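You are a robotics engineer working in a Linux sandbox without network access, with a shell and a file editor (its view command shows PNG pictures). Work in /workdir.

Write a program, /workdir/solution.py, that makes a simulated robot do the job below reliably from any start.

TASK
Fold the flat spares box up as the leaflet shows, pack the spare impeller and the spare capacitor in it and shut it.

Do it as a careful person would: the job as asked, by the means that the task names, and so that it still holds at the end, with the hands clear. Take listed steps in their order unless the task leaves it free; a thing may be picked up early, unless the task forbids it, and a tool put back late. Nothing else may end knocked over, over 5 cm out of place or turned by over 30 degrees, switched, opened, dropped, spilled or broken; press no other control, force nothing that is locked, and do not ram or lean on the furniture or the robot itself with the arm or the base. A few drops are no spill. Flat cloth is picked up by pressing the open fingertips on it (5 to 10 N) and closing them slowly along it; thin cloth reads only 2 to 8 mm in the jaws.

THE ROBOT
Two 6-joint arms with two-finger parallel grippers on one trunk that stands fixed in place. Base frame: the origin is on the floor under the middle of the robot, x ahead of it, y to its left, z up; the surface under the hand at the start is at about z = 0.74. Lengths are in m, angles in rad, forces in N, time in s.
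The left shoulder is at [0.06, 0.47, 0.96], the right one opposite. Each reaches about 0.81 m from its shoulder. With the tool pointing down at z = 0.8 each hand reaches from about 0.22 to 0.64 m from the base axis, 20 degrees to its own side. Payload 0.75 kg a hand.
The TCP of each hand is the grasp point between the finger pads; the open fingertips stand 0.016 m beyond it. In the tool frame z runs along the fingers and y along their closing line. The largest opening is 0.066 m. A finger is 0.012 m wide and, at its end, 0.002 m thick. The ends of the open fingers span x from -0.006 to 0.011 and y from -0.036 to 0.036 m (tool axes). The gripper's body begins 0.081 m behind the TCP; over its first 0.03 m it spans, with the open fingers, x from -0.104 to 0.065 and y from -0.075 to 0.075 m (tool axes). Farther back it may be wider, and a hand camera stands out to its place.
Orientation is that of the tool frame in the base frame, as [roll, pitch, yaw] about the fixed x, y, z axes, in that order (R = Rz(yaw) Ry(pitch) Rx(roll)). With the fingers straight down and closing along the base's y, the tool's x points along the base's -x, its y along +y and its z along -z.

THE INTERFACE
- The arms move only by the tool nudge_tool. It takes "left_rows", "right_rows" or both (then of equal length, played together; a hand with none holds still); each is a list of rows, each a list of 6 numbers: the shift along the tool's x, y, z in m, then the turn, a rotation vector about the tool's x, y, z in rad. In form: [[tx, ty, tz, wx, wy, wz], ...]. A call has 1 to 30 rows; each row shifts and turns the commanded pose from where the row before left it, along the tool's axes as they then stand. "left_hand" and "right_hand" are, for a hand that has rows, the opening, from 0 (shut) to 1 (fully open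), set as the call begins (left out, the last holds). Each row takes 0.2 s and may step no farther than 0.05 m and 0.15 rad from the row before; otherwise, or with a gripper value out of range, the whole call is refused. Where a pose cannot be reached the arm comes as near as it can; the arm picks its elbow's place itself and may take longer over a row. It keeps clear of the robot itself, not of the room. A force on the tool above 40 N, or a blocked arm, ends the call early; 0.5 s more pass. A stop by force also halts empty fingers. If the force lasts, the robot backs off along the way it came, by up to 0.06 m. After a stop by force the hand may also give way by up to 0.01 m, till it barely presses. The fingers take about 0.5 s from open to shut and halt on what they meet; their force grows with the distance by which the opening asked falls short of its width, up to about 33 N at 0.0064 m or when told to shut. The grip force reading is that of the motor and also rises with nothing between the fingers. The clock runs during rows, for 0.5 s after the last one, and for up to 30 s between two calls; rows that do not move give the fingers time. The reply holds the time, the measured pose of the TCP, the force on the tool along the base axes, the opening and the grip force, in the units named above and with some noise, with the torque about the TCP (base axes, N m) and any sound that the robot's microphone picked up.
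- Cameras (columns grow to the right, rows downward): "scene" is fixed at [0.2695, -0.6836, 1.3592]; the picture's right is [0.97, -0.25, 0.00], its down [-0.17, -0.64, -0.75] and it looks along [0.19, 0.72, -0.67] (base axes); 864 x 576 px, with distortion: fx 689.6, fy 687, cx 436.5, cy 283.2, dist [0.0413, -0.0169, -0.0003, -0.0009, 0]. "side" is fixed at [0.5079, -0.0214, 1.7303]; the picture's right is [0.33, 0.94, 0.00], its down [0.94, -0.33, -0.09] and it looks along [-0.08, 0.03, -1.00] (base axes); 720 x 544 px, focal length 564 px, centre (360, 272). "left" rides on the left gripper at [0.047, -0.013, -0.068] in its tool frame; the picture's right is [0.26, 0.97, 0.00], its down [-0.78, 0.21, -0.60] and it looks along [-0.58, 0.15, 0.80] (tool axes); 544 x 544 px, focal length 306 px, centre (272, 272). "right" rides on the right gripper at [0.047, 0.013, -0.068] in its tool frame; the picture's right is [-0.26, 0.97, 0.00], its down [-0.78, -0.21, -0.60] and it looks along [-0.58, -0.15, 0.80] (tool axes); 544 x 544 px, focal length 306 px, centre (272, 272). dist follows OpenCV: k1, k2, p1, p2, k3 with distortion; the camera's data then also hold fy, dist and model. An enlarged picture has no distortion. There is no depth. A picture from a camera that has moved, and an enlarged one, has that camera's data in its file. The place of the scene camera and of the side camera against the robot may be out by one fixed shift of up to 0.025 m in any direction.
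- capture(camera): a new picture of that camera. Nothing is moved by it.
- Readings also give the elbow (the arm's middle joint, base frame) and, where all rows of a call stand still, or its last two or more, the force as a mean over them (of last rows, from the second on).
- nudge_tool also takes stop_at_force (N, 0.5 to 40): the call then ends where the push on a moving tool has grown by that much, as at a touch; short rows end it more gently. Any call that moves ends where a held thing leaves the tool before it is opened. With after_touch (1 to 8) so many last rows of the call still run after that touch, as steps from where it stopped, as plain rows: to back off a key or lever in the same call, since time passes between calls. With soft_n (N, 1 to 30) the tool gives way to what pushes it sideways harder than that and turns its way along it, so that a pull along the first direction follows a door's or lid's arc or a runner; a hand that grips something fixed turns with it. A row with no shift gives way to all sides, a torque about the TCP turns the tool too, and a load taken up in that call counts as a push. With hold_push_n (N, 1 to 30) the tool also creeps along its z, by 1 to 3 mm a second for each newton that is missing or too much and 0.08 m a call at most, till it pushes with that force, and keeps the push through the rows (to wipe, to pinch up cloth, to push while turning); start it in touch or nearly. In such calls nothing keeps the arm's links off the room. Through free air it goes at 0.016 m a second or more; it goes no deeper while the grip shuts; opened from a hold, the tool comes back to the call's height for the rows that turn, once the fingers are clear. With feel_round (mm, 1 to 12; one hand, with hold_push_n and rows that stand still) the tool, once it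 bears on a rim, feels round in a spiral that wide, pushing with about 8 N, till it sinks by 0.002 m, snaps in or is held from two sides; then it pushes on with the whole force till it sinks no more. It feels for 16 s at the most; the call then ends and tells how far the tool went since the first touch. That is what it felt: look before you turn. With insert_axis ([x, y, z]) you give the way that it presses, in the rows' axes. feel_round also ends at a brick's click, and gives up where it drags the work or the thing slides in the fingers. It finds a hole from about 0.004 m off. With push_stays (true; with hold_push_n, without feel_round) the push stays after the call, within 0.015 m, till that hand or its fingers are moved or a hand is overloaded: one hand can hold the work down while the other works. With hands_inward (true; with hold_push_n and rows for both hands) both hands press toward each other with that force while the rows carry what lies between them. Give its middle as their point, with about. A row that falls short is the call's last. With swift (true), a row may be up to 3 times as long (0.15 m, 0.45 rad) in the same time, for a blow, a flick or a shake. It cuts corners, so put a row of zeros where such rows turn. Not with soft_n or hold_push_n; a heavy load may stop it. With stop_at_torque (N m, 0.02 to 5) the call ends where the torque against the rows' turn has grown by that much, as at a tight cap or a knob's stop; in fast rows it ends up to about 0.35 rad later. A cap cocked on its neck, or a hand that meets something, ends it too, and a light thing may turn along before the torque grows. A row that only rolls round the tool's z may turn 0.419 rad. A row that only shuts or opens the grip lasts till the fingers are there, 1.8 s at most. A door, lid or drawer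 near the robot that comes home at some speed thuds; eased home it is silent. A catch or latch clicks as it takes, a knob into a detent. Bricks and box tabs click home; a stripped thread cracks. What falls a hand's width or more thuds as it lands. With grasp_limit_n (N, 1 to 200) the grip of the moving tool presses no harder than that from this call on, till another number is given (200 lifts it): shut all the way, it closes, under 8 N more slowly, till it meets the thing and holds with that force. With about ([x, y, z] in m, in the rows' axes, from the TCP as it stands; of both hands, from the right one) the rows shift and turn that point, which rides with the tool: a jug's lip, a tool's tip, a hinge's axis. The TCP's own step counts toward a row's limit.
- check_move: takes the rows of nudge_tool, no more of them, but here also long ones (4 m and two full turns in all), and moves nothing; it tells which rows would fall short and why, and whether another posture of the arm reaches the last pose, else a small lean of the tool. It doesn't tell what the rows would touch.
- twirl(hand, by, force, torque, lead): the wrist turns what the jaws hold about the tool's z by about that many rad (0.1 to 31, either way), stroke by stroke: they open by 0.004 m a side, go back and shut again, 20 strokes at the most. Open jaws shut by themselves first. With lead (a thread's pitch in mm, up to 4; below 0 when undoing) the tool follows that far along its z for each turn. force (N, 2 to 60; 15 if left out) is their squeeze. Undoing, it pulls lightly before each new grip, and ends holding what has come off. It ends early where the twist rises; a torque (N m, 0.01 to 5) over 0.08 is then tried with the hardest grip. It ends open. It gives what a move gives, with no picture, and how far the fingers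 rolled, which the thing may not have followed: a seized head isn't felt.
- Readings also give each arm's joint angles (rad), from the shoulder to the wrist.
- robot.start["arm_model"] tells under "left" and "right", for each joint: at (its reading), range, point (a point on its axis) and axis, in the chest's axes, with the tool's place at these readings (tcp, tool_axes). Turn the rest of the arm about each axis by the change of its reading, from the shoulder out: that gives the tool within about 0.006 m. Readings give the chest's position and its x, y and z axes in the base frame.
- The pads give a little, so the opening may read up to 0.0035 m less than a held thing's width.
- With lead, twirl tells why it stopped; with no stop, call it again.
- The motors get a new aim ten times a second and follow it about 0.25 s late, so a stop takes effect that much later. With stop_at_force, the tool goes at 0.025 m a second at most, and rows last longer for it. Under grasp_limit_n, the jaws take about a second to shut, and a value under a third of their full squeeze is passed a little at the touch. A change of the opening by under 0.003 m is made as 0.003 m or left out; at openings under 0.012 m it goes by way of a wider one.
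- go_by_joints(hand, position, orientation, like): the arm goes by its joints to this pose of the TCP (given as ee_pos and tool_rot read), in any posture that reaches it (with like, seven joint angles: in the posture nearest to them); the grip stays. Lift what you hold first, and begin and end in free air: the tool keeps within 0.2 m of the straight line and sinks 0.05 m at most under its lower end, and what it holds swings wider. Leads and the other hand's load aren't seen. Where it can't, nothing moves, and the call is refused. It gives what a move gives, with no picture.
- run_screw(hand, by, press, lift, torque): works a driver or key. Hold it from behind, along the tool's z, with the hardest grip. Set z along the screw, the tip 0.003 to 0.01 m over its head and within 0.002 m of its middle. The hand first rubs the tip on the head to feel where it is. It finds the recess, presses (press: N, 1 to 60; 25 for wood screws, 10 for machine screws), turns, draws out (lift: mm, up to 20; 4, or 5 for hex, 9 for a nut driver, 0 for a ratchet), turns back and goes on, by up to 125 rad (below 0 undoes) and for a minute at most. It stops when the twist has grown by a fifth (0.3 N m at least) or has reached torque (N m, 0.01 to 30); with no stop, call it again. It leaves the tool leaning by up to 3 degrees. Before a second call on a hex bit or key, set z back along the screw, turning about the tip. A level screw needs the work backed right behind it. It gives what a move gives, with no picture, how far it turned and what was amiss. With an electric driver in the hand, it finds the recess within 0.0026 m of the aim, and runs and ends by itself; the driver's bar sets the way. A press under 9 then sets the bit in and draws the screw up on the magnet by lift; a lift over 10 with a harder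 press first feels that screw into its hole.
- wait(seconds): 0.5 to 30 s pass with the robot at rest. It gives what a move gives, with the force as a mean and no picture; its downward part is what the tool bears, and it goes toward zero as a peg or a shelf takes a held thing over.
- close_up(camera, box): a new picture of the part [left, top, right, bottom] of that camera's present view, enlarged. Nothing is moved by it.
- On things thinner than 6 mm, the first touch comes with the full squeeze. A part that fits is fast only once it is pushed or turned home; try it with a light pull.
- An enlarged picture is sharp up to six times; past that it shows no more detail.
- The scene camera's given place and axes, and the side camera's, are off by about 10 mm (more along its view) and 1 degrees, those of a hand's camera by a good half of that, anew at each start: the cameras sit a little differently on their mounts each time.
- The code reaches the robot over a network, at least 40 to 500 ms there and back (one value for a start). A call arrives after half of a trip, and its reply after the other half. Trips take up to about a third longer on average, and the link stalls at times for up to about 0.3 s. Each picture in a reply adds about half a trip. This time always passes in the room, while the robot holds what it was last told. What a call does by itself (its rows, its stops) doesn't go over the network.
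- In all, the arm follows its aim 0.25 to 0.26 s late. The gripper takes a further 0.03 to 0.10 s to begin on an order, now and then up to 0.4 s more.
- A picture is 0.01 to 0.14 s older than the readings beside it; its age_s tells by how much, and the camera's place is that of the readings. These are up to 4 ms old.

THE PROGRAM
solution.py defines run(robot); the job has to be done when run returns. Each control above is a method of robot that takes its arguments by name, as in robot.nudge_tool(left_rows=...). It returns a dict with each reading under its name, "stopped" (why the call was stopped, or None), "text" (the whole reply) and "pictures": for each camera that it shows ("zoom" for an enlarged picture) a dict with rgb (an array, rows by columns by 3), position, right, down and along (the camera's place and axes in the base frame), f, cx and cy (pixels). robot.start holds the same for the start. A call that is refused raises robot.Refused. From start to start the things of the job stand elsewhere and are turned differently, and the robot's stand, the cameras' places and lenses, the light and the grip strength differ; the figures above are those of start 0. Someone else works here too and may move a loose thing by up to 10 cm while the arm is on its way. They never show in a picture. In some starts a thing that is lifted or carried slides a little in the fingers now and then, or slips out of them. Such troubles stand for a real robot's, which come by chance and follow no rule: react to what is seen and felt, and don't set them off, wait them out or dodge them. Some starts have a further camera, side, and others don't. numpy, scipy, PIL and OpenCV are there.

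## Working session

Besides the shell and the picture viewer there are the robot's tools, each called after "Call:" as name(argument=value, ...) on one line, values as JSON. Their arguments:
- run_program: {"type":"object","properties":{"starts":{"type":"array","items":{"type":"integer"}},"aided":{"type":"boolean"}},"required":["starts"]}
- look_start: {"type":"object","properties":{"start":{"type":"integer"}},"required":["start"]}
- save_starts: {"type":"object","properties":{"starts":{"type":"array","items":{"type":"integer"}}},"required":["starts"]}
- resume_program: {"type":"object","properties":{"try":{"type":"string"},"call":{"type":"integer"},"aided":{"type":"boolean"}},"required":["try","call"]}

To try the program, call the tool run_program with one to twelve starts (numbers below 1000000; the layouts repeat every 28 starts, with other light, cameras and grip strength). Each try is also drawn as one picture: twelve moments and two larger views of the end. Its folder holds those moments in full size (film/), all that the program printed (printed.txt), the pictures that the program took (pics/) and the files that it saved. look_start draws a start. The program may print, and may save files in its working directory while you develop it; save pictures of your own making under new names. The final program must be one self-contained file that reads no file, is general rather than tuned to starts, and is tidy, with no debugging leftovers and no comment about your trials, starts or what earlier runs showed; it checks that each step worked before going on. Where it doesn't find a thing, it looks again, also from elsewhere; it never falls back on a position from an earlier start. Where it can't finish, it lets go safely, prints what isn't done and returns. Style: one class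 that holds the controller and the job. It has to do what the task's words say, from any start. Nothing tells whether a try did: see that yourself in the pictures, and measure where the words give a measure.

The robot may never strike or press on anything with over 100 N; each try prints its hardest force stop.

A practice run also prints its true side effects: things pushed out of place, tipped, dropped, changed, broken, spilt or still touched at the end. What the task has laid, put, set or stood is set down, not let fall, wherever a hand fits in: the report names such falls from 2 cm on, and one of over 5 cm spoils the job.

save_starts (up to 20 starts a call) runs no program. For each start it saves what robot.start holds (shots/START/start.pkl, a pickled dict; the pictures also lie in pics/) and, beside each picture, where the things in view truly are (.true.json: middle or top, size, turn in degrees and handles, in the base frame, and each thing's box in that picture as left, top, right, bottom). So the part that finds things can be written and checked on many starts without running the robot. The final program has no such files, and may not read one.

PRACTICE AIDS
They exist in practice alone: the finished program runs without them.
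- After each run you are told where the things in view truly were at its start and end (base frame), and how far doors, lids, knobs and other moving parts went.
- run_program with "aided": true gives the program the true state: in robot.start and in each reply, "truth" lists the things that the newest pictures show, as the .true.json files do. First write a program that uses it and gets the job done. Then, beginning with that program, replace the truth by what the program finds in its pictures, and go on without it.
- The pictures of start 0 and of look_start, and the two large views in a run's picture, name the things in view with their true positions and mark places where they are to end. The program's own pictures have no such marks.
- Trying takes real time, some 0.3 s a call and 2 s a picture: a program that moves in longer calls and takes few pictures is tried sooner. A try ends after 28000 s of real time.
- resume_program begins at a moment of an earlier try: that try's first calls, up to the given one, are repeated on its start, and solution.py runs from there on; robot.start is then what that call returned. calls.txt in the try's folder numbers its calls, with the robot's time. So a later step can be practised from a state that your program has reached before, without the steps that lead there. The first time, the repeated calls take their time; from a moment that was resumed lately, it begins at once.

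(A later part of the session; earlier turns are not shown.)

View /workdir/tmp/m.png

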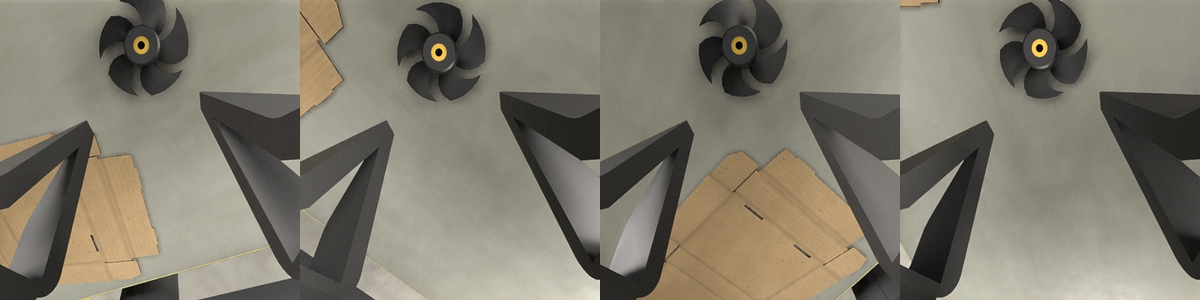

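```bash
cd /workdir/new; wc -l *.py; cat f0_geometry.py f1_motion.py
```

```text
   35 dry.py
   23 dv0.py
   84 dv1.py
  250 f0_geometry.py
  160 f1_motion.py
  297 f2_sight.py
   54 f3_hands.py
  214 f4_tray.py
   88 f5_lid.py
   90 f6_spares.py
    7 x1.py
    4 x2.py
   23 x3.py
   10 x4.py
   12 x5.py
 1351 total
"""Fold the flat spares box, pack the impeller and the capacitor in it and shut it.

Lengths are in mm, forces in N, joint angles in rad and all other angles in degrees.
The job is laid out in the box frame: its origin lies under the middle of the bottom,
y points to the lid, z up and x away from the robot.
"""
import cv2
import numpy as np
from scipy.spatial.transform import Rotation

HANDS = ('left', 'right')
X, Y, Z = np.eye(3)
MIRROR = np.diag([1., -1., 1.])
TABLE = 740.

# The right arm; the left one is its mirror image.
SHOULDER = np.array([60., -470., 960.])
UPPER_ARM, CRANK, FOREARM, HAND = np.hypot(300, 60), np.arctan2(60, 300), 300., 200.
JOINT_STIFFNESS = np.array([200e3, 285e3, 400e3, 70e3, 300e3, 19e3])
JOINT_RANGE = np.array([[-1.5, -1., .66, -2.9, .3, -2.8], [1.5, 1.19, 2.45, 2.9, 2.1, 2.8]])
OPEN = 66.

# A fingertip in the tool frame: its end, its two corners along x and its thickness.
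TIP_Z, TIP_X, TIP_THICKNESS = 16., (-1.5, 8.3), 2.3

# The rig's errors, and their spread: each arm's joint offsets, each camera's turn and shift.
RIG = {'left': slice(0, 12), 'right': slice(12, 24), 'scene': slice(24, 30), 'side': slice(30, 36)}
RIG_SPREAD = np.r_[np.tile(np.repeat([.02, .04, .005, .8], 3), 2), np.tile(np.repeat([.02, 15.], 3), 2)]

# Poses of the right hand, mirrored for the left, that show the rig's errors: place, heading, tilts about x and y.
SURVEY = (340, -140, 250, 90, 0, 15)
CALIBRATION = ((400, 20, 130, 330, 40, 20), (340, 0, 100, 60, -20, -30), (380, -180, 160, 90, 30, 30),
               (360, -180, 130, 180, -30, -20), (320, -180, 160, 120, 40, -10), (420, -40, 100, 210, 30, 20),
               (420, -120, 130, 270, 20, -20), (380, -20, 100, 300, -20, -30))
ASIDE = (330, -340, 230, 90, 0, 0)

# The blank. A panel is (parent, point on its crease, direction away from the crease, outline).
CARD = 2.9
SIDE_X, SIDE_EDGE, EAR_Y, EAR_EDGE, WING_X = 96.5, 144., 73.3, 142.3, 92.1
FRONT_Y, TOP_Y, INNER_Y, INNER_EDGE = -76.7, -123.7, -130.4, -175.6
BACK_Y, LID_Y, FLAP_Y, FLAP_EDGE = 76.5, 123.4, 266.5, 305.
CENTRE_PANELS = {
    'base': (None, None, None, [(SIDE_X, FRONT_Y), (SIDE_X, BACK_Y)]),
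    'front': ('base', (0, FRONT_Y), (0, -1), [(98, TOP_Y), (98, FRONT_Y)]),
    'top': ('front', (0, TOP_Y), (0, -1), [(94, INNER_Y), (94, TOP_Y)]),
    'inner': ('top', (0, INNER_Y), (0, -1), [(91.2, INNER_EDGE), (94, INNER_Y)]),
    'back': ('base', (0, BACK_Y), (0, 1), [(96.7, BACK_Y), (96.7, LID_Y)]),
    'lid': ('back', (0, LID_Y), (0, 1), [(92.8, LID_Y), (92.8, FLAP_Y)]),
    'flap': ('lid', (0, FLAP_Y), (0, 1), [(87.4, FLAP_Y), (76, FLAP_EDGE)])}
PAIRED_PANELS = {
    'side': ('base', (SIDE_X, 0), (1, 0), [(SIDE_X, -EAR_Y), (SIDE_EDGE, -EAR_Y), (SIDE_EDGE, EAR_Y), (SIDE_X, EAR_Y)]),
    'front ear': ('side', (0, -EAR_Y), (0, -1),
                  [(100.4, -133), (132.2, -133), (142.2, -113), (142.2, -EAR_Y), (100.4, -EAR_Y)]),
    'back ear': ('side', (0, EAR_Y), (0, 1),
                 [(100.4, EAR_Y), (142.2, EAR_Y), (142.2, 108.4), (132, 127.6), (100.4, 127.6)]),
    'wing': ('lid', (WING_X, 0), (1, 0),
             [(92.8, 128.6), (99.3, 130.3), (110.5, 140.1), (121.8, 154.9), (131.4, 172), (131.4, 243.7), (92.8, 259.5)]),
    'tab': ('inner', None, None, [(38, -178.5), (69.5, -178.5), (70.6, INNER_EDGE), (37, INNER_EDGE)])}
NEAR, FAR = -1, 1
# The middle and the top of the double front wall, and the width of the lid's wings.
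WALL_Y, WALL_TOP, WING = -73.4, 50., 39.3

# The spares: the heights between which they fill their footprint, the limits of its area and their radius.
SPARES = {'capacitor': ((1., 17.), (380, 1500), 24.), 'impeller': ((10., 14.), (3200, 7600), 52.)}
# The part of the bench that is searched for them, and the places to look down from, on the right and mirrored.
BENCH = np.array([[200, -680], [840, 680]])
LOOKOUTS = ((520, -330), (400, -450), (380, -60), (620, -220), (560, -520), (320, -260))

# Card against the bench, as a step in the logarithm of red over blue.
CARD_STEP = 0.36


def unit(vector):
    return np.asarray(vector, float) / np.linalg.norm(vector)


def spin(vector):
    """The rotation matrix of a rotation vector."""
    return Rotation.from_rotvec(vector).as_matrix()


def unspin(rotation):
    return Rotation.from_matrix(rotation).as_rotvec()


def turn(axis, degrees):
    return spin(np.asarray(axis, float) * np.radians(degrees))


def about_y(angle):
    return np.array([[np.cos(angle), 0, np.sin(angle)], [0, 1, 0], [-np.sin(angle), 0, np.cos(angle)]])


def about_z(angle):
    return np.array([[np.cos(angle), -np.sin(angle), 0], [np.sin(angle), np.cos(angle), 0], [0, 0, 1]])


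def down(heading, lean=0.):
    """The tool pointing down, its closing line at this heading, its tips leaning toward its own x."""
    closing = about_z(np.radians(heading)) @ X
    return np.column_stack([np.cross(closing, -Z), closing, -Z]) @ about_y(np.radians(lean))


def forward(hand, q):
    """Place and rotation of the tool at these joint angles."""
    forearm = about_z(q[0]) @ about_y(q[1] + q[2])
    rotation = forearm @ about_z(q[3]) @ about_y(q[4]) @ about_z(q[5])
    place = (SHOULDER + about_z(q[0]) @ about_y(q[1] + CRANK) @ Z * UPPER_ARM
             + forearm @ Z * FOREARM + rotation @ Z * HAND)
    return (MIRROR @ place, MIRROR @ rotation @ MIRROR) if hand == 'left' else (place, rotation)


def inverse(hand, place, rotation, near=None):
    """Joint angles for a tool pose: with the wrist bent down, or else nearest to the given ones."""
    if hand == 'left':
        place, rotation = MIRROR @ place, MIRROR @ rotation @ MIRROR
    wrist = place - rotation @ Z * HAND - SHOULDER
    reach = np.linalg.norm(wrist)
    if reach >= UPPER_ARM + FOREARM:
        raise RuntimeError(f'the {hand} hand cannot reach far enough')
    pan, slope = np.arctan2(wrist[1], wrist[0]), np.arctan2(np.hypot(*wrist[:2]), wrist[2])
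    upper = slope - np.arccos((UPPER_ARM ** 2 + reach ** 2 - FOREARM ** 2) / (2 * UPPER_ARM * reach))
    lower = slope + np.arccos((FOREARM ** 2 + reach ** 2 - UPPER_ARM ** 2) / (2 * FOREARM * reach))
    rest = (about_z(pan) @ about_y(lower)).T @ rotation
    both = [np.array([pan, upper - CRANK, lower - upper + CRANK, np.arctan2(s * rest[1, 2], s * rest[0, 2]),
                      s * np.arccos(np.clip(rest[2, 2], -1, 1)), np.arctan2(s * rest[2, 1], -s * rest[2, 0])])
            for s in (1, -1)]
    if near is None:
        return both[0]
    return min((q + 2 * np.pi * np.round((near - q) / (2 * np.pi)) for q in both), key=lambda q: np.abs(q - near).sum())


def list_panels():
    """All panels, parents first; those that come in pairs are named (kind, NEAR or FAR)."""
    panels = {name: (*crease, np.array(half + [(-x, y) for x, y in half[::-1]], float))
              for name, (*crease, half) in CENTRE_PANELS.items()}
    for side in (NEAR, FAR):
        for kind, (parent, point, away, outline) in PAIRED_PANELS.items():
            flip = np.array([side, 1.])
            panels[kind, side] = ((parent, side) if parent in PAIRED_PANELS else parent,
                                  point and flip * point, away and flip * away, flip * outline)
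    return panels


PANELS = list_panels()


def fold(angles):
    """For each panel the rotation and shift that take it from the flat blank to these crease angles."""
    placed = {}
    for name, (parent, point, away, _) in PANELS.items():
        rotation, shift = placed[parent] if parent else (np.eye(3), np.zeros(3))
        if angles.get(name):
            pivot, bend = np.r_[point, CARD / 2], turn([away[1], -away[0], 0], angles[name])
            rotation, shift = rotation @ bend, shift + rotation @ (pivot - bend @ pivot)
        placed[name] = rotation, shift
    return placed


def sample_edges():
    """Points every 5 mm along the panels' edges, in pairs for the two faces: panel, place, direction."""
    rows = []
    for index, (*_, outline) in enumerate(PANELS.values()):
        for a, b in zip(outline, np.roll(outline, -1, 0)):
            count = int(np.linalg.norm(b - a) / 5)
            rows += [(index, *(a + (b - a) * (k + .5) / count), z, *unit(b - a), 0)
                     for k in range(count) for z in (0, CARD)]
    rows = np.array(rows)
    return rows[:, 0].astype(int), rows[:, 1:4], rows[:, 4:]


EDGE_PANEL, EDGE_POINT, EDGE_DIRECTION = sample_edges()


def edges(angles):
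    """The edge samples and their directions at these crease angles."""
    rotations, shifts = (np.array(part)[EDGE_PANEL] for part in zip(*fold(angles).values()))
    return np.einsum('nij,nj->ni', rotations, EDGE_POINT) + shifts, np.einsum('nij,nj->ni', rotations, EDGE_DIRECTION)


def slabs(angles):
    """The corners of each panel at these crease angles."""
    return [np.array([(x, y, z) for z in (0, CARD) for x, y in PANELS[name][3]]) @ rotation.T + shift
            for name, (rotation, shift) in fold(angles).items()]


def finger_edges(gap):
    """Points on the outlines of the fingers in the tool frame, their directions and points further in."""
    points, directions = [], []
    for side in (1, -1):
        inner, outer = side * gap / 2, side * (gap / 2 + TIP_THICKNESS)
        for start, direction, steps in (((TIP_X[0], inner), (-.347, side * .093, -1), np.linspace(2, 35, 12)),
                                        ((TIP_X[1], outer), (.208, side * .416, -1), np.linspace(2, 35, 12)),
                                        ((TIP_X[1], inner), (-1, 0, 0), np.linspace(1.2, 8.6, 10))):
            points += [np.r_[start, TIP_Z] + step * np.array(direction) for step in steps]
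            directions += [unit(direction)] * len(steps)
    points = np.array(points)
    inside = np.c_[0 * points[:, 0], np.sign(points[:, 1]) * (gap / 2 + 1.75 + (TIP_Z - points[:, 2]) / 4), points[:, 2] - 3]
    return points, np.array(directions), inside


def project(picture, points):
    """Pixels of points that are given in the frame of the picture's camera."""
    depth = np.maximum(points[..., 2], 1.)
    a, b = points[..., 0] / depth, points[..., 1] / depth
    if picture.get('dist') is not None:
        k1, k2, p1, p2, k3 = picture['dist']
        r = np.minimum(a * a + b * b, 1.5)
        gain = 1 + k1 * r + k2 * r ** 2 + k3 * r ** 3
        a, b = a * gain + 2 * p1 * a * b + p2 * (r + 2 * a * a), b * gain + p1 * (r + 2 * b * b) + 2 * p2 * a * b
    return np.stack([picture['cx'] - .5 + picture['f'] * a, picture['cy'] - .5 + picture.get('fy', picture['f']) * b], -1)


def across(picture, points, directions):
    """Unit normals, in the picture, of edges through these points."""
    along = project(picture, points + .1 * directions) - project(picture, points)
    return np.c_[-along[:, 1], along[:, 0]] / (np.linalg.norm(along, axis=1, keepdims=True) + 1e-12)


def sample(image, pixels):
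    """Values of a one-channel image between its pixels; 0 outside it."""
    flat = pixels.reshape(-1, 2).astype('f4')
    grid = np.vstack([flat, np.zeros((-len(flat) % 1024 + 1024, 2), 'f4')]).reshape(-1, 1024, 2)
    return cv2.remap(image, grid, None, cv2.INTER_LINEAR).ravel()[:len(flat)].reshape(pixels.shape[:-1])


def falling_edges(image, pixels, normals, width):
    """Where the image falls most steeply along each normal, within so many pixels, and by how much."""
    steps = np.arange(-width - 1, width + 1.1, .5)
    values = sample(image, pixels[:, None] + steps[:, None] * normals[:, None])
    fall, steps = values[:, :-4] - values[:, 4:], steps[2:-2]
    best = np.argmax(fall * np.exp(-.3 * (steps / width) ** 2), 1)
    peak = fall[np.arange(len(best)), best]
    weight = np.clip(fall - .6 * peak[:, None], 0, None) * (np.abs(steps - steps[best, None]) < 2)
    return pixels + normals * ((weight * steps).sum(1) / (weight.sum(1) + 1e-9))[:, None], peak


def silhouette(picture, bodies):
    """A mask of convex bodies whose corners are given in the camera's frame."""
    mask, nearest = np.zeros(picture['rgb'].shape[:2], 'u1'), 15.
    for corners in bodies:
        ahead, behind = corners[corners[:, 2] >= nearest], corners[corners[:, 2] < nearest]
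        if len(ahead):
            part = (ahead[:, None, 2:] - nearest) / (ahead[:, None, 2:] - behind[:, 2:])
            cut = (ahead[:, None] + (behind - ahead[:, None]) * part).reshape(-1, 3)
            pixels = np.clip(project(picture, np.vstack([ahead, cut])), -1e5, 1e5)
            cv2.fillConvexPoly(mask, cv2.convexHull(np.round(pixels * 16).astype('i4')), 1, shift=4)
    return mask.astype('f4')


class BoxPacker:
    """Calibrates the arms on the blank, tracks the box in the cameras and does the job."""

    def __init__(self, robot):
        self.robot, self.reply = robot, robot.start
        self.cameras = [name for name in RIG if name in HANDS or name in robot.start['pictures']]
        self.rig, self.rig_weight = np.zeros(36), np.diag(RIG_SPREAD ** -2)
        # The box frame is left-handed when the lid lies on the right, so that one plan serves both ways.
        self.origin, self.axes, self.angles, self.table = np.array([420., -60., TABLE]), np.eye(3), {}, TABLE
        self.front, self.rear, self.handed = 'right', 'left', np.eye(3)
        self.tip = {hand: self.fingertip() for hand in HANDS}
        self.joints, self.command, self.trailing, self.force = {}, {}, {}, {}
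        self.last_seen = {}

    # ------------------------------------------------------------------ moving

    def call(self, control, **arguments):
        reply = getattr(self.robot, control)(**arguments)
        if 'left_ee_pos' in reply:
            self.reply = reply
        return reply

    def gap(self, hand):
        return self.reply[hand + '_finger_gap'] * 1000

    def push(self, hand):
        """The force on the tool, in the box frame."""
        return self.axes.T @ self.reply[hand + '_force']

    def reading(self, hand):
        """The pose of the tool as the robot reads it."""
        return (np.array(self.reply[hand + '_ee_pos']) * 1000,
                Rotation.from_euler('xyz', self.reply[hand + '_tool_rot']).as_matrix())

    def read_joints(self, hand):
        return inverse(hand, *self.reading(hand), np.delete(self.reply[hand + '_joint angles'], 2))

    @staticmethod
    def fingertip(y=0., x=sum(TIP_X) / 2):
        """A point at the end of the fingers, in the tool frame."""
        return np.array([x, y, TIP_Z])

    def pose(self, hand, q):
        """The true place of the hand's working tip and the rotation of its tool, in the box frame."""
        place, rotation = forward(hand, q + self.rig[RIG[hand]][:6])
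        rotation = self.axes.T @ rotation @ self.handed
        return self.axes.T @ (place - self.origin) + rotation @ self.tip[hand], rotation

    def aim(self, hand):
        return self.pose(hand, self.joints[hand])

    def place(self, hand):
        """Where the working tip has got to."""
        return self.pose(hand, self.read_joints(hand))[0]

    def solve(self, hand, place, rotation, near=None):
        """The joint readings at which the working tip truly has this pose."""
        offsets = self.rig[RIG[hand]][:6]
        return inverse(hand, self.origin + self.axes @ (place - rotation @ self.tip[hand]),
                       self.axes @ rotation @ self.handed, None if near is None else near + offsets) - offsets

    def reaches(self, hand, place, rotation):
        """Whether the arm gets to this pose with its joints well inside their ranges."""
        try:
            q = self.solve(hand, place, rotation)
        except RuntimeError:
            return False
        return (JOINT_RANGE[0] < q).all() and (q < JOINT_RANGE[1]).all()

    def from_bench(self, place, rotation):
        """A pose in the robot's base frame, in the box frame."""
        return self.axes.T @ (place - self.origin), self.axes.T @ rotation @ self.handed

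    def restart(self, hand, q=None):
        """Set the robot's command to known joint angles; by default to where the arm stands."""
        q = self.read_joints(hand) if q is None else q
        place, rotation = forward(hand, q)
        self.call('go_by_joints', hand=hand, position=(place / 1000).tolist(),
                  orientation=Rotation.from_matrix(rotation).as_euler('xyz').tolist(), like=np.insert(q, 2, 0).tolist())
        self.joints[hand], self.command[hand] = q, (place, rotation)
        self.trailing[hand], self.force[hand] = np.zeros(6), np.zeros(3)

    def lead(self, hand, q, force):
        """The pose to command so that the soft arm comes to q and pushes with this force."""
        self.trailing[hand] = np.clip(self.trailing[hand] + (q - self.joints[hand]) / .002, -1, 1)
        self.joints[hand], self.force[hand] = q, force
        place, rotation = forward('right', q)
        outward = about_z(q[0]) @ X
        wrist = (place - rotation @ Z * HAND - SHOULDER) @ outward / 1000
        overhang = rotation @ Z @ outward * HAND / 1000
        sag = np.array([0, 55 * wrist + 20 * overhang - 2.5, 5.3, -1.5, 1, 0]) / 1000
        friction = np.array([3, 4.5 + 35 * wrist, 9.3, 2.5, 6.2, 3.2]) / 1000
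        levers = (np.array([forward(hand, q + step)[0] for step in np.eye(6) * 1e-5]) - forward(hand, q)[0]) / 1e-5
        return forward(hand, q + self.trailing[hand] * friction - sag + levers @ self.axes @ force / JOINT_STIFFNESS)

    def follow(self, paths, gaps, **options):
        """Run equally long paths of (joint angles, force). Returns whether they ran to their end."""
        rows = {hand: [] for hand in paths}
        for steps in zip(*paths.values()):
            shifts = {}
            for hand, (q, force) in zip(paths, steps):
                (place, rotation), goal = self.command[hand], self.lead(hand, q, force)
                shifts[hand] = rotation.T @ (goal[0] - place) / 1000, unspin(rotation.T @ goal[1])
                self.command[hand] = goal
            parts = 1 + int(max(max(np.linalg.norm(v) / .049, np.linalg.norm(w) / .148) for v, w in shifts.values()))
            for hand, (v, w) in shifts.items():
                rows[hand] += [(np.r_[spin(w * k / parts).T @ v, w] / parts).tolist() for k in range(parts)]
        options.update({hand + '_hand': gap / OPEN for hand, gap in gaps.items()})
        for first in range(0, max(map(len, rows.values())), 30):
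            reply = self.call('nudge_tool', **{hand + '_rows': r[first:first + 30] for hand, r in rows.items()}, **options)
            if reply['stopped'] or 'out of reach' in reply['text']:
                for hand in HANDS:
                    self.restart(hand)
                return False
        return True

    def move(self, goals, gaps=None, step=25., stay=0, **options):
        """Move working tips in straight lines through their goals, each (place, rotation, force).

        What is None or left out of a goal is kept. The force is what the tip exerts on top of holding its place.
        """
        count = max(map(len, goals.values()))
        now = {hand: (*self.aim(hand), self.force[hand]) for hand in goals}
        near, paths = dict(self.joints), {hand: [] for hand in goals}
        for k in range(count):
            ahead = {hand: [old if new is None else np.asarray(new, float)
                            for old, new in zip(now[hand], (*way[min(k, len(way) - 1)], None, None, None))]
                     for hand, way in goals.items()}
            turns = {hand: unspin(now[hand][1].T @ ahead[hand][1]) for hand in goals}
            parts = 1 + int(max(max(np.linalg.norm(ahead[hand][0] - now[hand][0]) / step,
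                                    np.linalg.norm(turns[hand]) / .14) for hand in goals))
            for hand in goals:
                (place, rotation, force), (end, _, end_force) = now[hand], ahead[hand]
                for part in np.arange(1, parts + 1) / parts:
                    near[hand] = self.solve(hand, place + (end - place) * part, rotation @ spin(turns[hand] * part), near[hand])
                    paths[hand].append((near[hand], force + (end_force - force) * part))
            now = ahead
        return self.follow({hand: path + path[-1:] * stay for hand, path in paths.items()}, gaps or {}, **options)

    def go(self, hand, *goals, gap=None, **options):
        """The same for one hand."""
        return self.move({hand: goals or [()]}, None if gap is None else {hand: gap}, **options)

    def swing(self, goals, gaps=None):
        """Go through free air by the joints, to a (place, rotation) for each hand."""
        self.swing_joints({hand: self.solve(hand, np.asarray(place, float), rotation)
                           for hand, (place, rotation) in goals.items()}, gaps)

    def swing_joints(self, ends, gaps=None):
        parts = 1 + int(max(np.max(np.abs(q - self.joints[hand]) / [.08, .08, .1, .14, .14, .14]) for hand, q in ends.items()))
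        paths = {hand: [(step, np.zeros(3)) for step in np.linspace(self.joints[hand], q, parts + 1)[1:]]
                 for hand, q in ends.items()}
        if not self.follow(paths, gaps or {}):
            raise RuntimeError('an arm was stopped on its way')

    @staticmethod
    def posture(x, y, z, heading, about_x, about_y):
        """Joint angles, the same for either arm, of a pose of the right hand over the bench."""
        return inverse('right', np.array([x, y, TABLE + z]), turn(X, about_x) @ turn(Y, about_y) @ down(heading))
```

```bash
cd /workdir/new; cat f2_sight.py f3_hands.py
```

```text
    # ------------------------------------------------------------------ seeing

    def camera(self, view):
        """The true place and axes (right, down, along) of the camera that took a view."""
        errors, (place, axes) = self.rig[RIG[view['camera']]], view['mount']
        place, axes = place + errors[-3:], spin(errors[-6:-3]) @ axes
        if view['camera'] in HANDS:
            tool, rotation = forward(view['camera'], view['joints'] + errors[:6])
            place, axes = tool + rotation @ place, rotation @ axes
        return place + view['slack'][3:], spin(view['slack'][:3]) @ axes

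    def to_camera(self, view):
        """The rotation and shift from the box frame to the camera's."""
        place, axes = self.camera(view)
        return axes.T @ self.axes, axes.T @ (self.origin - place)

    def as_view(self, camera, picture):
        """A picture with its camera's given mount, on the tool or in the room."""
        u, _, v = np.linalg.svd(np.column_stack([picture['right'], picture['down'], picture['along']]))
        view = dict(picture, camera=camera, slack=np.zeros(6), mount=(np.array(picture['position']) * 1000, u @ v))
        if camera in HANDS:
            place, rotation = self.reading(camera)
            view.update(joints=self.read_joints(camera), mount=(rotation.T @ (view['mount'][0] - place), rotation.T @ u @ v))
        return view

    def view(self, camera, whole=False):
        """A new view; a fixed camera zooms in on the box. What is too dark to judge, as the robot, is masked."""
        if camera in HANDS or whole:
            picture = self.call('capture', camera=camera)['pictures'][camera]
        else:
            first = self.as_view(camera, self.robot.start['pictures'][camera])
            rotation, shift = self.to_camera(first)
            pixels = project(first, np.vstack(slabs(self.angles)) @ rotation.T + shift)
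            margin, size = 40 * first['f'] / shift[2], first['rgb'].shape[1::-1]
            window = np.r_[np.clip(pixels.min(0) - margin, 0, np.subtract(size, 40)), np.clip(pixels.max(0) + margin, 40, size)]
            picture = self.call('close_up', camera=camera, box=window.astype(int).tolist())['pictures']['zoom']
        return self.with_maps(self.as_view(camera, picture))

    def with_maps(self, view):
        rgb = cv2.GaussianBlur(view['rgb'].astype('f4'), (0, 0), .8)
        view['light'], view['warmth'] = rgb.mean(2), np.log((rgb[..., 0] + 8) / (rgb[..., 2] + 8))
        inside = self.box_mask(view) > 0
        inside |= inside.sum() < 500
        card = view['warmth'] > np.percentile(view['warmth'][inside], 85) - CARD_STEP / 2
        lit = card | (view['light'] > .45 * np.percentile(view['light'][card & inside], 60))
        lit = cv2.morphologyEx(lit.astype('f4'), cv2.MORPH_CLOSE, np.ones((13, 13), 'u1'))
        view['usable'] = cv2.erode(lit, np.ones((5, 5), 'u1'), borderValue=0)
        return view

    def box_mask(self, view):
        rotation, shift = self.to_camera(view)
        return silhouette(view, [corners @ rotation.T + shift for corners in slabs(self.angles)])

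    def outline(self, view):
        """The edge samples that should show against the bench: index, pixel, outward normal, pixels per mm."""
        rotation, shift = self.to_camera(view)
        points, directions = edges(self.angles)
        points, directions = points @ rotation.T + shift, directions @ rotation.T
        mask, pixels, normals = self.box_mask(view), project(view, points), across(view, points, directions)
        contrast = sample(mask, pixels - 1.3 * normals) - sample(mask, pixels + 1.3 * normals)
        normals *= np.sign(contrast)[:, None]
        scale = view['f'] / np.maximum(points[:, 2], 25)
        seen = (np.abs(contrast) > .55) & (points[:, 2] > 25) & (sample(1 - mask, pixels + normals * 2) > .5)
        seen &= np.abs((directions * points).sum(1)) < .95 * np.linalg.norm(points, axis=1)
        for distance in (3, 6):
            seen &= sample(mask, pixels + normals * scale[:, None] * distance) < .5
        lower_is_outer = ((pixels[::2] - pixels[1::2]) * (normals[::2] + normals[1::2])).sum(1) > 0
        both = seen[::2] & seen[1::2]
        seen[::2] &= ~both | lower_is_outer
        seen[1::2] &= ~both | ~lower_is_outer
        index = np.flatnonzero(seen)
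        return index, pixels[index], normals[index], scale[index]

    @staticmethod
    def contrast(view, inner, outer):
        """How well pairs of pixels look like card and bench, from -0.3 for no step to 0.7."""
        step = np.clip((sample(view['warmth'], inner) - sample(view['warmth'], outer)) / CARD_STEP, 0, 1)
        return (step - .3) * sample(view['usable'], inner) * sample(view['usable'], outer)

    def search(self, views, reach, sweep, pitch):
        """Slide the box up to reach and turn it up to sweep, to where its outline fits the views best."""
        steps = np.arange(-(reach // pitch), reach // pitch + 1) * pitch
        shifts = np.stack(np.meshgrid(steps, steps, [0.]), -1).reshape(-1, 1, 3)
        yaws = np.linspace(-sweep, sweep, 2 * int(2.6 * sweep / pitch) + 1)
        middle, scores = edges(self.angles)[0].mean(0) * (X + Y), np.zeros((len(yaws), len(shifts)))
        for view in views:
            index, _, normals, _ = (part[::2 if pitch < 6 else 3] for part in self.outline(view))
            rotation, shift = self.to_camera(view)
            points = edges(self.angles)[0][index] - middle
            outward = np.c_[normals, 0 * index] @ rotation * max(.8 * pitch, 2.)
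            places = ((middle + shifts) @ rotation.T + shift).astype('f4')
            for k, yaw in enumerate(yaws):
                inner, outer = (project(view, ((points + side * outward) @ (rotation @ turn(Z, yaw)).T).astype('f4') + places)
                                for side in (-1, 1))
                scores[k] += self.contrast(view, inner, outer).sum(1)
        scores -= (shifts[:, 0] ** 2).sum(1) / reach ** 2 + (yaws[:, None] / sweep) ** 2
        k, j = np.unravel_index(scores.argmax(), scores.shape)
        self.origin = self.origin + self.axes @ (middle + shifts[j, 0] - turn(Z, yaws[k]) @ middle)
        self.axes = self.axes @ turn(Z, yaws[k])

    def search_angle(self, views, name, spread):
        """Set one crease to the angle, near the expected one, at which the outline fits best."""
        expected, scores = self.angles.get(name, 0.), {}
        for change in np.linspace(-2.5 * spread, 2.5 * spread, 2 * int(2.5 * spread / 3) + 1):
            self.angles[name] = expected + change
            scores[expected + change] = -(change / spread) ** 2
            for view in views:
                _, pixels, normals, scale = self.outline(view)
                step = normals * scale[:, None] * 1.5
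                scores[expected + change] += self.contrast(view, pixels - step, pixels + step).sum()
        self.angles[name] = max(scores, key=scores.get)

    def match(self, view, width):
        """The outline's samples that have an edge of card near by: index, that edge's pixel, normal."""
        index, pixels, normals, _ = self.outline(view)
        usable = sample(view['usable'], pixels[:, None] + np.linspace(-width - 1, width + 1, 7)[:, None] * normals[:, None])
        usable = usable.min(1, initial=1) > .5
        targets, fall = falling_edges(view['warmth'], pixels, normals, width)
        found = usable & (fall > .16 * CARD_STEP)
        view['tested'] = usable.sum()
        return index[found], targets[found], normals[found]

    def camera_motions(self, view):
        """How the view's camera turns and shifts with each error of the rig."""
        motions, (place, axes) = np.zeros((36, 6)), self.camera(view)
        for k in range(36)[RIG[view['camera']]]:
            self.rig[k] += 1e-5
            moved, turned = self.camera(view)
            self.rig[k] -= 1e-5
            motions[k] = np.r_[unspin(turned @ axes.T), moved - place] / 1e-5
        return motions

    def fit(self, views, spread, creases=None, slack=(.003, .7), widths=(10, 6, 4, 2.5), learn=False):
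        """Fit the box's pose and the given creases, and with learn the rig too, to the edges in the views.

        spread holds the expected errors of tilt, yaw (rad), place and height; creases those of their angles;
        slack those of each single view. Returns the standard errors of the pose and of the creases.
        """
        creases = creases or {}
        origin, axes, angles, rig = self.origin, self.axes, dict(self.angles), self.rig.copy()
        first_rig = 6 + len(creases)
        first_slack = first_rig + 36
        prior = np.diag(np.r_[np.repeat(spread, [2, 1, 2, 1]), list(creases.values()), np.full(36, 1e-9),
                              np.tile(np.repeat(slack, 3), len(views))] ** -2.)
        if learn:
            prior[first_rig:first_slack, first_rig:first_slack] = self.rig_weight
        change = np.r_[np.zeros(first_slack), np.ravel([view['slack'] for view in views])]
        for width in widths:
            matches = [self.match(view, width) for view in views]
            for _ in range(2):
                weight, pull = prior.copy(), prior @ change
                points = edges(self.angles)[0]
                bends = [(edges({**self.angles, name: self.angles.get(name, 0) + .01})[0] - points) / .01 for name in creases]
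                for k, (view, (index, targets, normals)) in enumerate(zip(views, matches)):
                    place, camera_axes = self.camera(view)
                    levers = points[index] @ self.axes.T
                    rays = levers + self.origin - place
                    misses = [((project(view, (rays + step) @ camera_axes) - targets) * normals).sum(1)
                              for step in (0, .01 * X, .01 * Y, .01 * Z)]
                    miss, slope = misses[0], (np.array(misses[1:]) - misses[0]).T / .01
                    rows = np.zeros((len(index), len(change)))
                    rows[:, :6] = np.c_[np.cross(levers, slope), slope]
                    for j, bend in enumerate(bends):
                        rows[:, 6 + j] = (bend[index] @ self.axes.T * slope).sum(1)
                    by_camera = -np.c_[np.cross(rays, slope), slope]
                    rows[:, first_slack + 6 * k:][:, :6] = by_camera
                    if learn:
                        rows[:, first_rig:first_slack] = by_camera @ self.camera_motions(view).T
                    trust = 1 / (1 + (4 * miss / width) ** 2) / (width / 2) ** 2
                    weight += rows.T @ (rows * trust[:, None])
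                    pull += rows.T @ (trust * miss)
                    view['fitted'] = (np.abs(miss) < 1.5).sum()
                change -= np.linalg.solve(weight, pull)
                self.axes, self.origin = spin(change[:3]) @ axes, origin + change[3:6]
                self.angles.update({name: angles.get(name, 0) + bend for name, bend in zip(creases, change[6:])})
                self.rig = rig + change[first_rig:first_slack]
                for view, own in zip(views, change[first_slack:].reshape(-1, 6)):
                    view['slack'] = own.copy()
        errors = np.linalg.inv(weight)
        if learn:
            self.rig_weight = np.linalg.inv(errors[first_rig:first_slack, first_rig:first_slack])
        return np.sqrt(np.diag(errors))[:first_rig]

    def fit_mount(self, view):
        """The turn and shift of a hand's camera on its mount, from how it sees the open fingers."""
        shade = -np.log(view['light'] + 25)
        points, directions, inside = finger_edges(self.gap(view['camera']))
        place, axes = view['mount']
        normals = across(view, (points - place) @ axes, directions @ axes)
        normals *= np.sign(((project(view, (points - place) @ axes) - project(view, (inside - place) @ axes)) * normals).sum(1))[:, None]

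        def pixels(error):
            return project(view, (points - place - error[3:]) @ spin(error[:3]) @ axes)

        steps = np.arange(-18., 18.1)
        shifts = np.stack(np.meshgrid(steps, steps, steps[::2]), -1).reshape(-1, 1, 3) @ axes.T
        tried, soft = project(view, (points - place - shifts) @ axes), cv2.GaussianBlur(shade, (0, 0), 1.3)
        shown = sample(np.ones_like(shade), tried + 6) * sample(np.ones_like(shade), tried - 6)
        scores = (np.clip(sample(soft, tried - 3 * normals) - sample(soft, tried + 3 * normals), -.2, .5) * shown).sum(1)
        error, prior = np.r_[0, 0, 0, shifts[scores.argmax(), 0]], np.diag(np.repeat([.006, 6.], 3) ** -2.)
        for width in (10, 6, 4, 3):
            targets, fall = falling_edges(shade, pixels(error), normals, width)
            found = (fall > .12) & (sample(np.ones_like(shade), targets + width + 2) * sample(np.ones_like(shade), targets - width - 2) > .9)
            for _ in range(3):
                misses = [((pixels(error + step) - targets) * normals).sum(1)[found] for step in (np.zeros(6), *np.eye(6) * 1e-5)]
                rows, trust = (np.array(misses[1:]) - misses[0]).T / 1e-5, 1 / (1 + (4 * misses[0] / width) ** 2)
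                error = error - np.linalg.solve(rows.T @ (rows * trust[:, None]) + prior, rows.T @ (trust * misses[0]) + prior @ error)
        return error

    def calibrate(self, views, reach):
        """Learn the rig's errors from views of the flat blank, after lining each view up by itself."""
        origin, axes = self.origin, self.axes
        for view in views:
            place, camera_axes = self.camera(view)
            self.search([view], reach, reach / 5, 3.)
            back = axes @ self.axes.T
            view['slack'] = np.r_[unspin(back), origin + back @ (place - self.origin) - place]
            self.origin, self.axes = origin, axes
            self.fit([view], (1e-6,) * 4, slack=(.05, 20.), widths=(14, 10, 7, 5, 3))
        good = [view for view in views if view['fitted'] > max(35, .7 * view['tested'])]
        if any(sum(view['camera'] == hand for view in good) < 3 for hand in HANDS):
            return False
        self.fit(good, (1e-4, .2, 50., 2.), widths=(4, 4, 3, 2.5), learn=True)
        return self.fits(good) and max(np.linalg.norm(view['slack'][3:]) for view in good) < 3

    @staticmethod
    def fits(views):
        return sum(view['fitted'] for view in views) > max(50, .7 * sum(view['tested'] for view in views))

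    def survey(self):
        """Views from all cameras, with the hands high over the bench."""
        self.swing_joints({hand: self.posture(*SURVEY) for hand in HANDS}, {hand: OPEN for hand in HANDS})
        return [self.view(camera, whole=True) for camera in self.cameras]

    def find_blank(self):
        """Find the flat blank, learn the rig's errors on it and see which hand stands at which end."""
        for hand in HANDS:
            self.restart(hand)
        for _ in range(3):
            self.rig, self.rig_weight = np.zeros(36), np.diag(RIG_SPREAD ** -2)
            self.origin, self.axes = np.array([420., -60., TABLE]), np.eye(3)
            views = self.survey()
            self.search(views, 220., 180., 12.)
            self.search(views, 18., 5., 3.)
            views = [view for view in views if view['camera'] in HANDS]
            for hand, other in (HANDS, HANDS[::-1]):
                self.swing_joints({hand: self.posture(*SURVEY), other: self.posture(*ASIDE)})
                for pose in CALIBRATION:
                    self.swing_joints({hand: self.posture(*pose)})
                    views.append(self.view(hand))
                self.rig[RIG[hand]][6:] = np.median([self.fit_mount(view) for view in views[-5:]], 0)
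                self.swing_joints({hand: self.posture(*ASIDE)})
            self.swing_joints({hand: self.posture(*ASIDE) for hand in HANDS})
            if self.calibrate(views + [self.view(camera) for camera in self.cameras if camera not in HANDS], 42.):
                break
        else:
            raise RuntimeError('the flat blank was not found')
        self.table = self.origin[2]
        if self.axes[1, 1] < 0:
            self.axes = self.axes @ np.diag([-1., 1., 1.])
            self.front, self.rear, self.handed = 'left', 'right', MIRROR

    def track(self, views, creases, reach):
        """Update the box's pose and the named creases from views, or leave all as it was if they do not fit."""
        before = self.origin, self.axes, dict(self.angles)
        if reach > 30:
            self.search(views, reach, 30., 10.)
        self.search(views, 16., 5., 2.5)
        for name, spread in creases.items():
            if spread > 4:
                self.search_angle(views, name, spread)
        errors = self.fit(views, (.005, .03, 5., 1.), {name: min(spread, 5.) for name, spread in creases.items()})
        if not self.fits(views) or errors[2] > .008 or errors[3:5].max() > 1.3:
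            self.origin, self.axes, self.angles = before
            return False
        self.origin[2] = self.table
        self.axes = spin(np.cross(self.axes[:, 2], Z)) @ self.axes
        return True

    def locate(self, creases=None, retreat=True):
        """Look for the box where it is expected, then farther off, then, if the hands may leave, from above.

        creases names the angles to be measured, each with its expected error.
        """
        creases = {**{name: 2. for name, angle in self.angles.items() if angle}, **(creases or {})}
        if self.track([self.view(camera) for camera in self.cameras], creases, 0):
            return True
        if self.track([self.view(camera, whole=True) for camera in self.cameras], creases, 120.):
            return True
        if not retreat:
            return False
        self.move({hand: [(self.aim(hand)[0] * (X + Y) + Z * max(130, self.aim(hand)[0][2]),)] for hand in HANDS})
        views = self.survey()
        if self.track(views, creases, 0) or self.track(views, {name: 3 * spread for name, spread in creases.items()}, 120.):
            return False
        raise RuntimeError('the box is not where or as it should be')

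    # ------------------------------------------------------------------ small skills

    def approach(self, goals, gaps=None, creases=None):
        """Bring hands to poses over the box, and aim again after a fresh look."""
        for _ in range(3):
            self.swing(goals, gaps)
            if self.locate(creases) and all(np.linalg.norm(self.aim(hand)[0] - place) < 15 for hand, (place, _) in goals.items()):
                return
        raise RuntimeError('the box could not be seen from the working pose')

    def park(self, hand):
        self.swing({hand: ((-60, 300, 170), down(0, -10)) if hand == self.rear else ((-60, -230, 170), down(180, -10))})

    def rise(self, hand, height=80., gap=None):
        """Take the force off a hand and lift it straight up."""
        place = self.aim(hand)[0]
        self.go(hand, (place + 4 * Z, None, (0, 0, 0)), (place + height * Z,), gap=gap)

    def press(self, hand, force):
        """Trim the downward push of a hand that rests on the box."""
        for _ in range(3):
            missing = force - (self.push(hand)[2] - 4)
            if abs(missing) < 3:
                return
            self.go(hand, (None, None, self.force[hand] - Z * np.clip(missing, -8, 9)))

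    def hold_down(self, hand, spot, rotation, force, gap=OPEN, height=CARD, look=True):
        """Pin the box to the bench with both open fingertips."""
        self.tip[hand] = self.fingertip(x=TIP_X[int(rotation[2, 0] < 0)])
        (self.approach if look else self.swing)({hand: ((*spot, max(85, height + 45)), rotation)}, {hand: gap})
        self.go(hand, ((*spot, height + 9), rotation))
        self.go(hand, ((*spot, height), rotation, -7 * Z), step=3)
        self.press(hand, force)

    def way_to(self, x, y):
        """The shift and turn, in the box frame, that bring the box square to this place on the bench."""
        square = self.axes.T @ self.handed
        return (self.axes.T @ (self.handed @ [x, y, self.table] - self.origin),
                np.degrees(np.arctan2(square[1, 0], square[0, 0])))

    def expect(self, shift, angle):
        """Note that the box has been moved by this much."""
        self.origin, self.axes = self.origin + self.axes @ shift, self.axes @ turn(Z, angle)

    def carry(self, hand, x, y):
        """Slide the box that the hand holds to a place on the bench."""
        (shift, angle), (place, rotation) = self.way_to(x, y), self.aim(hand)
        if self.go(hand, *[(shift * k + turn(Z, angle * k) @ place, turn(Z, angle * k) @ rotation)
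                           for k in (.25, .5, .75, 1)], step=12):
            self.expect(shift, angle)

    def holds_card(self, hand):
        return .8 < self.gap(hand) < 4.5
```

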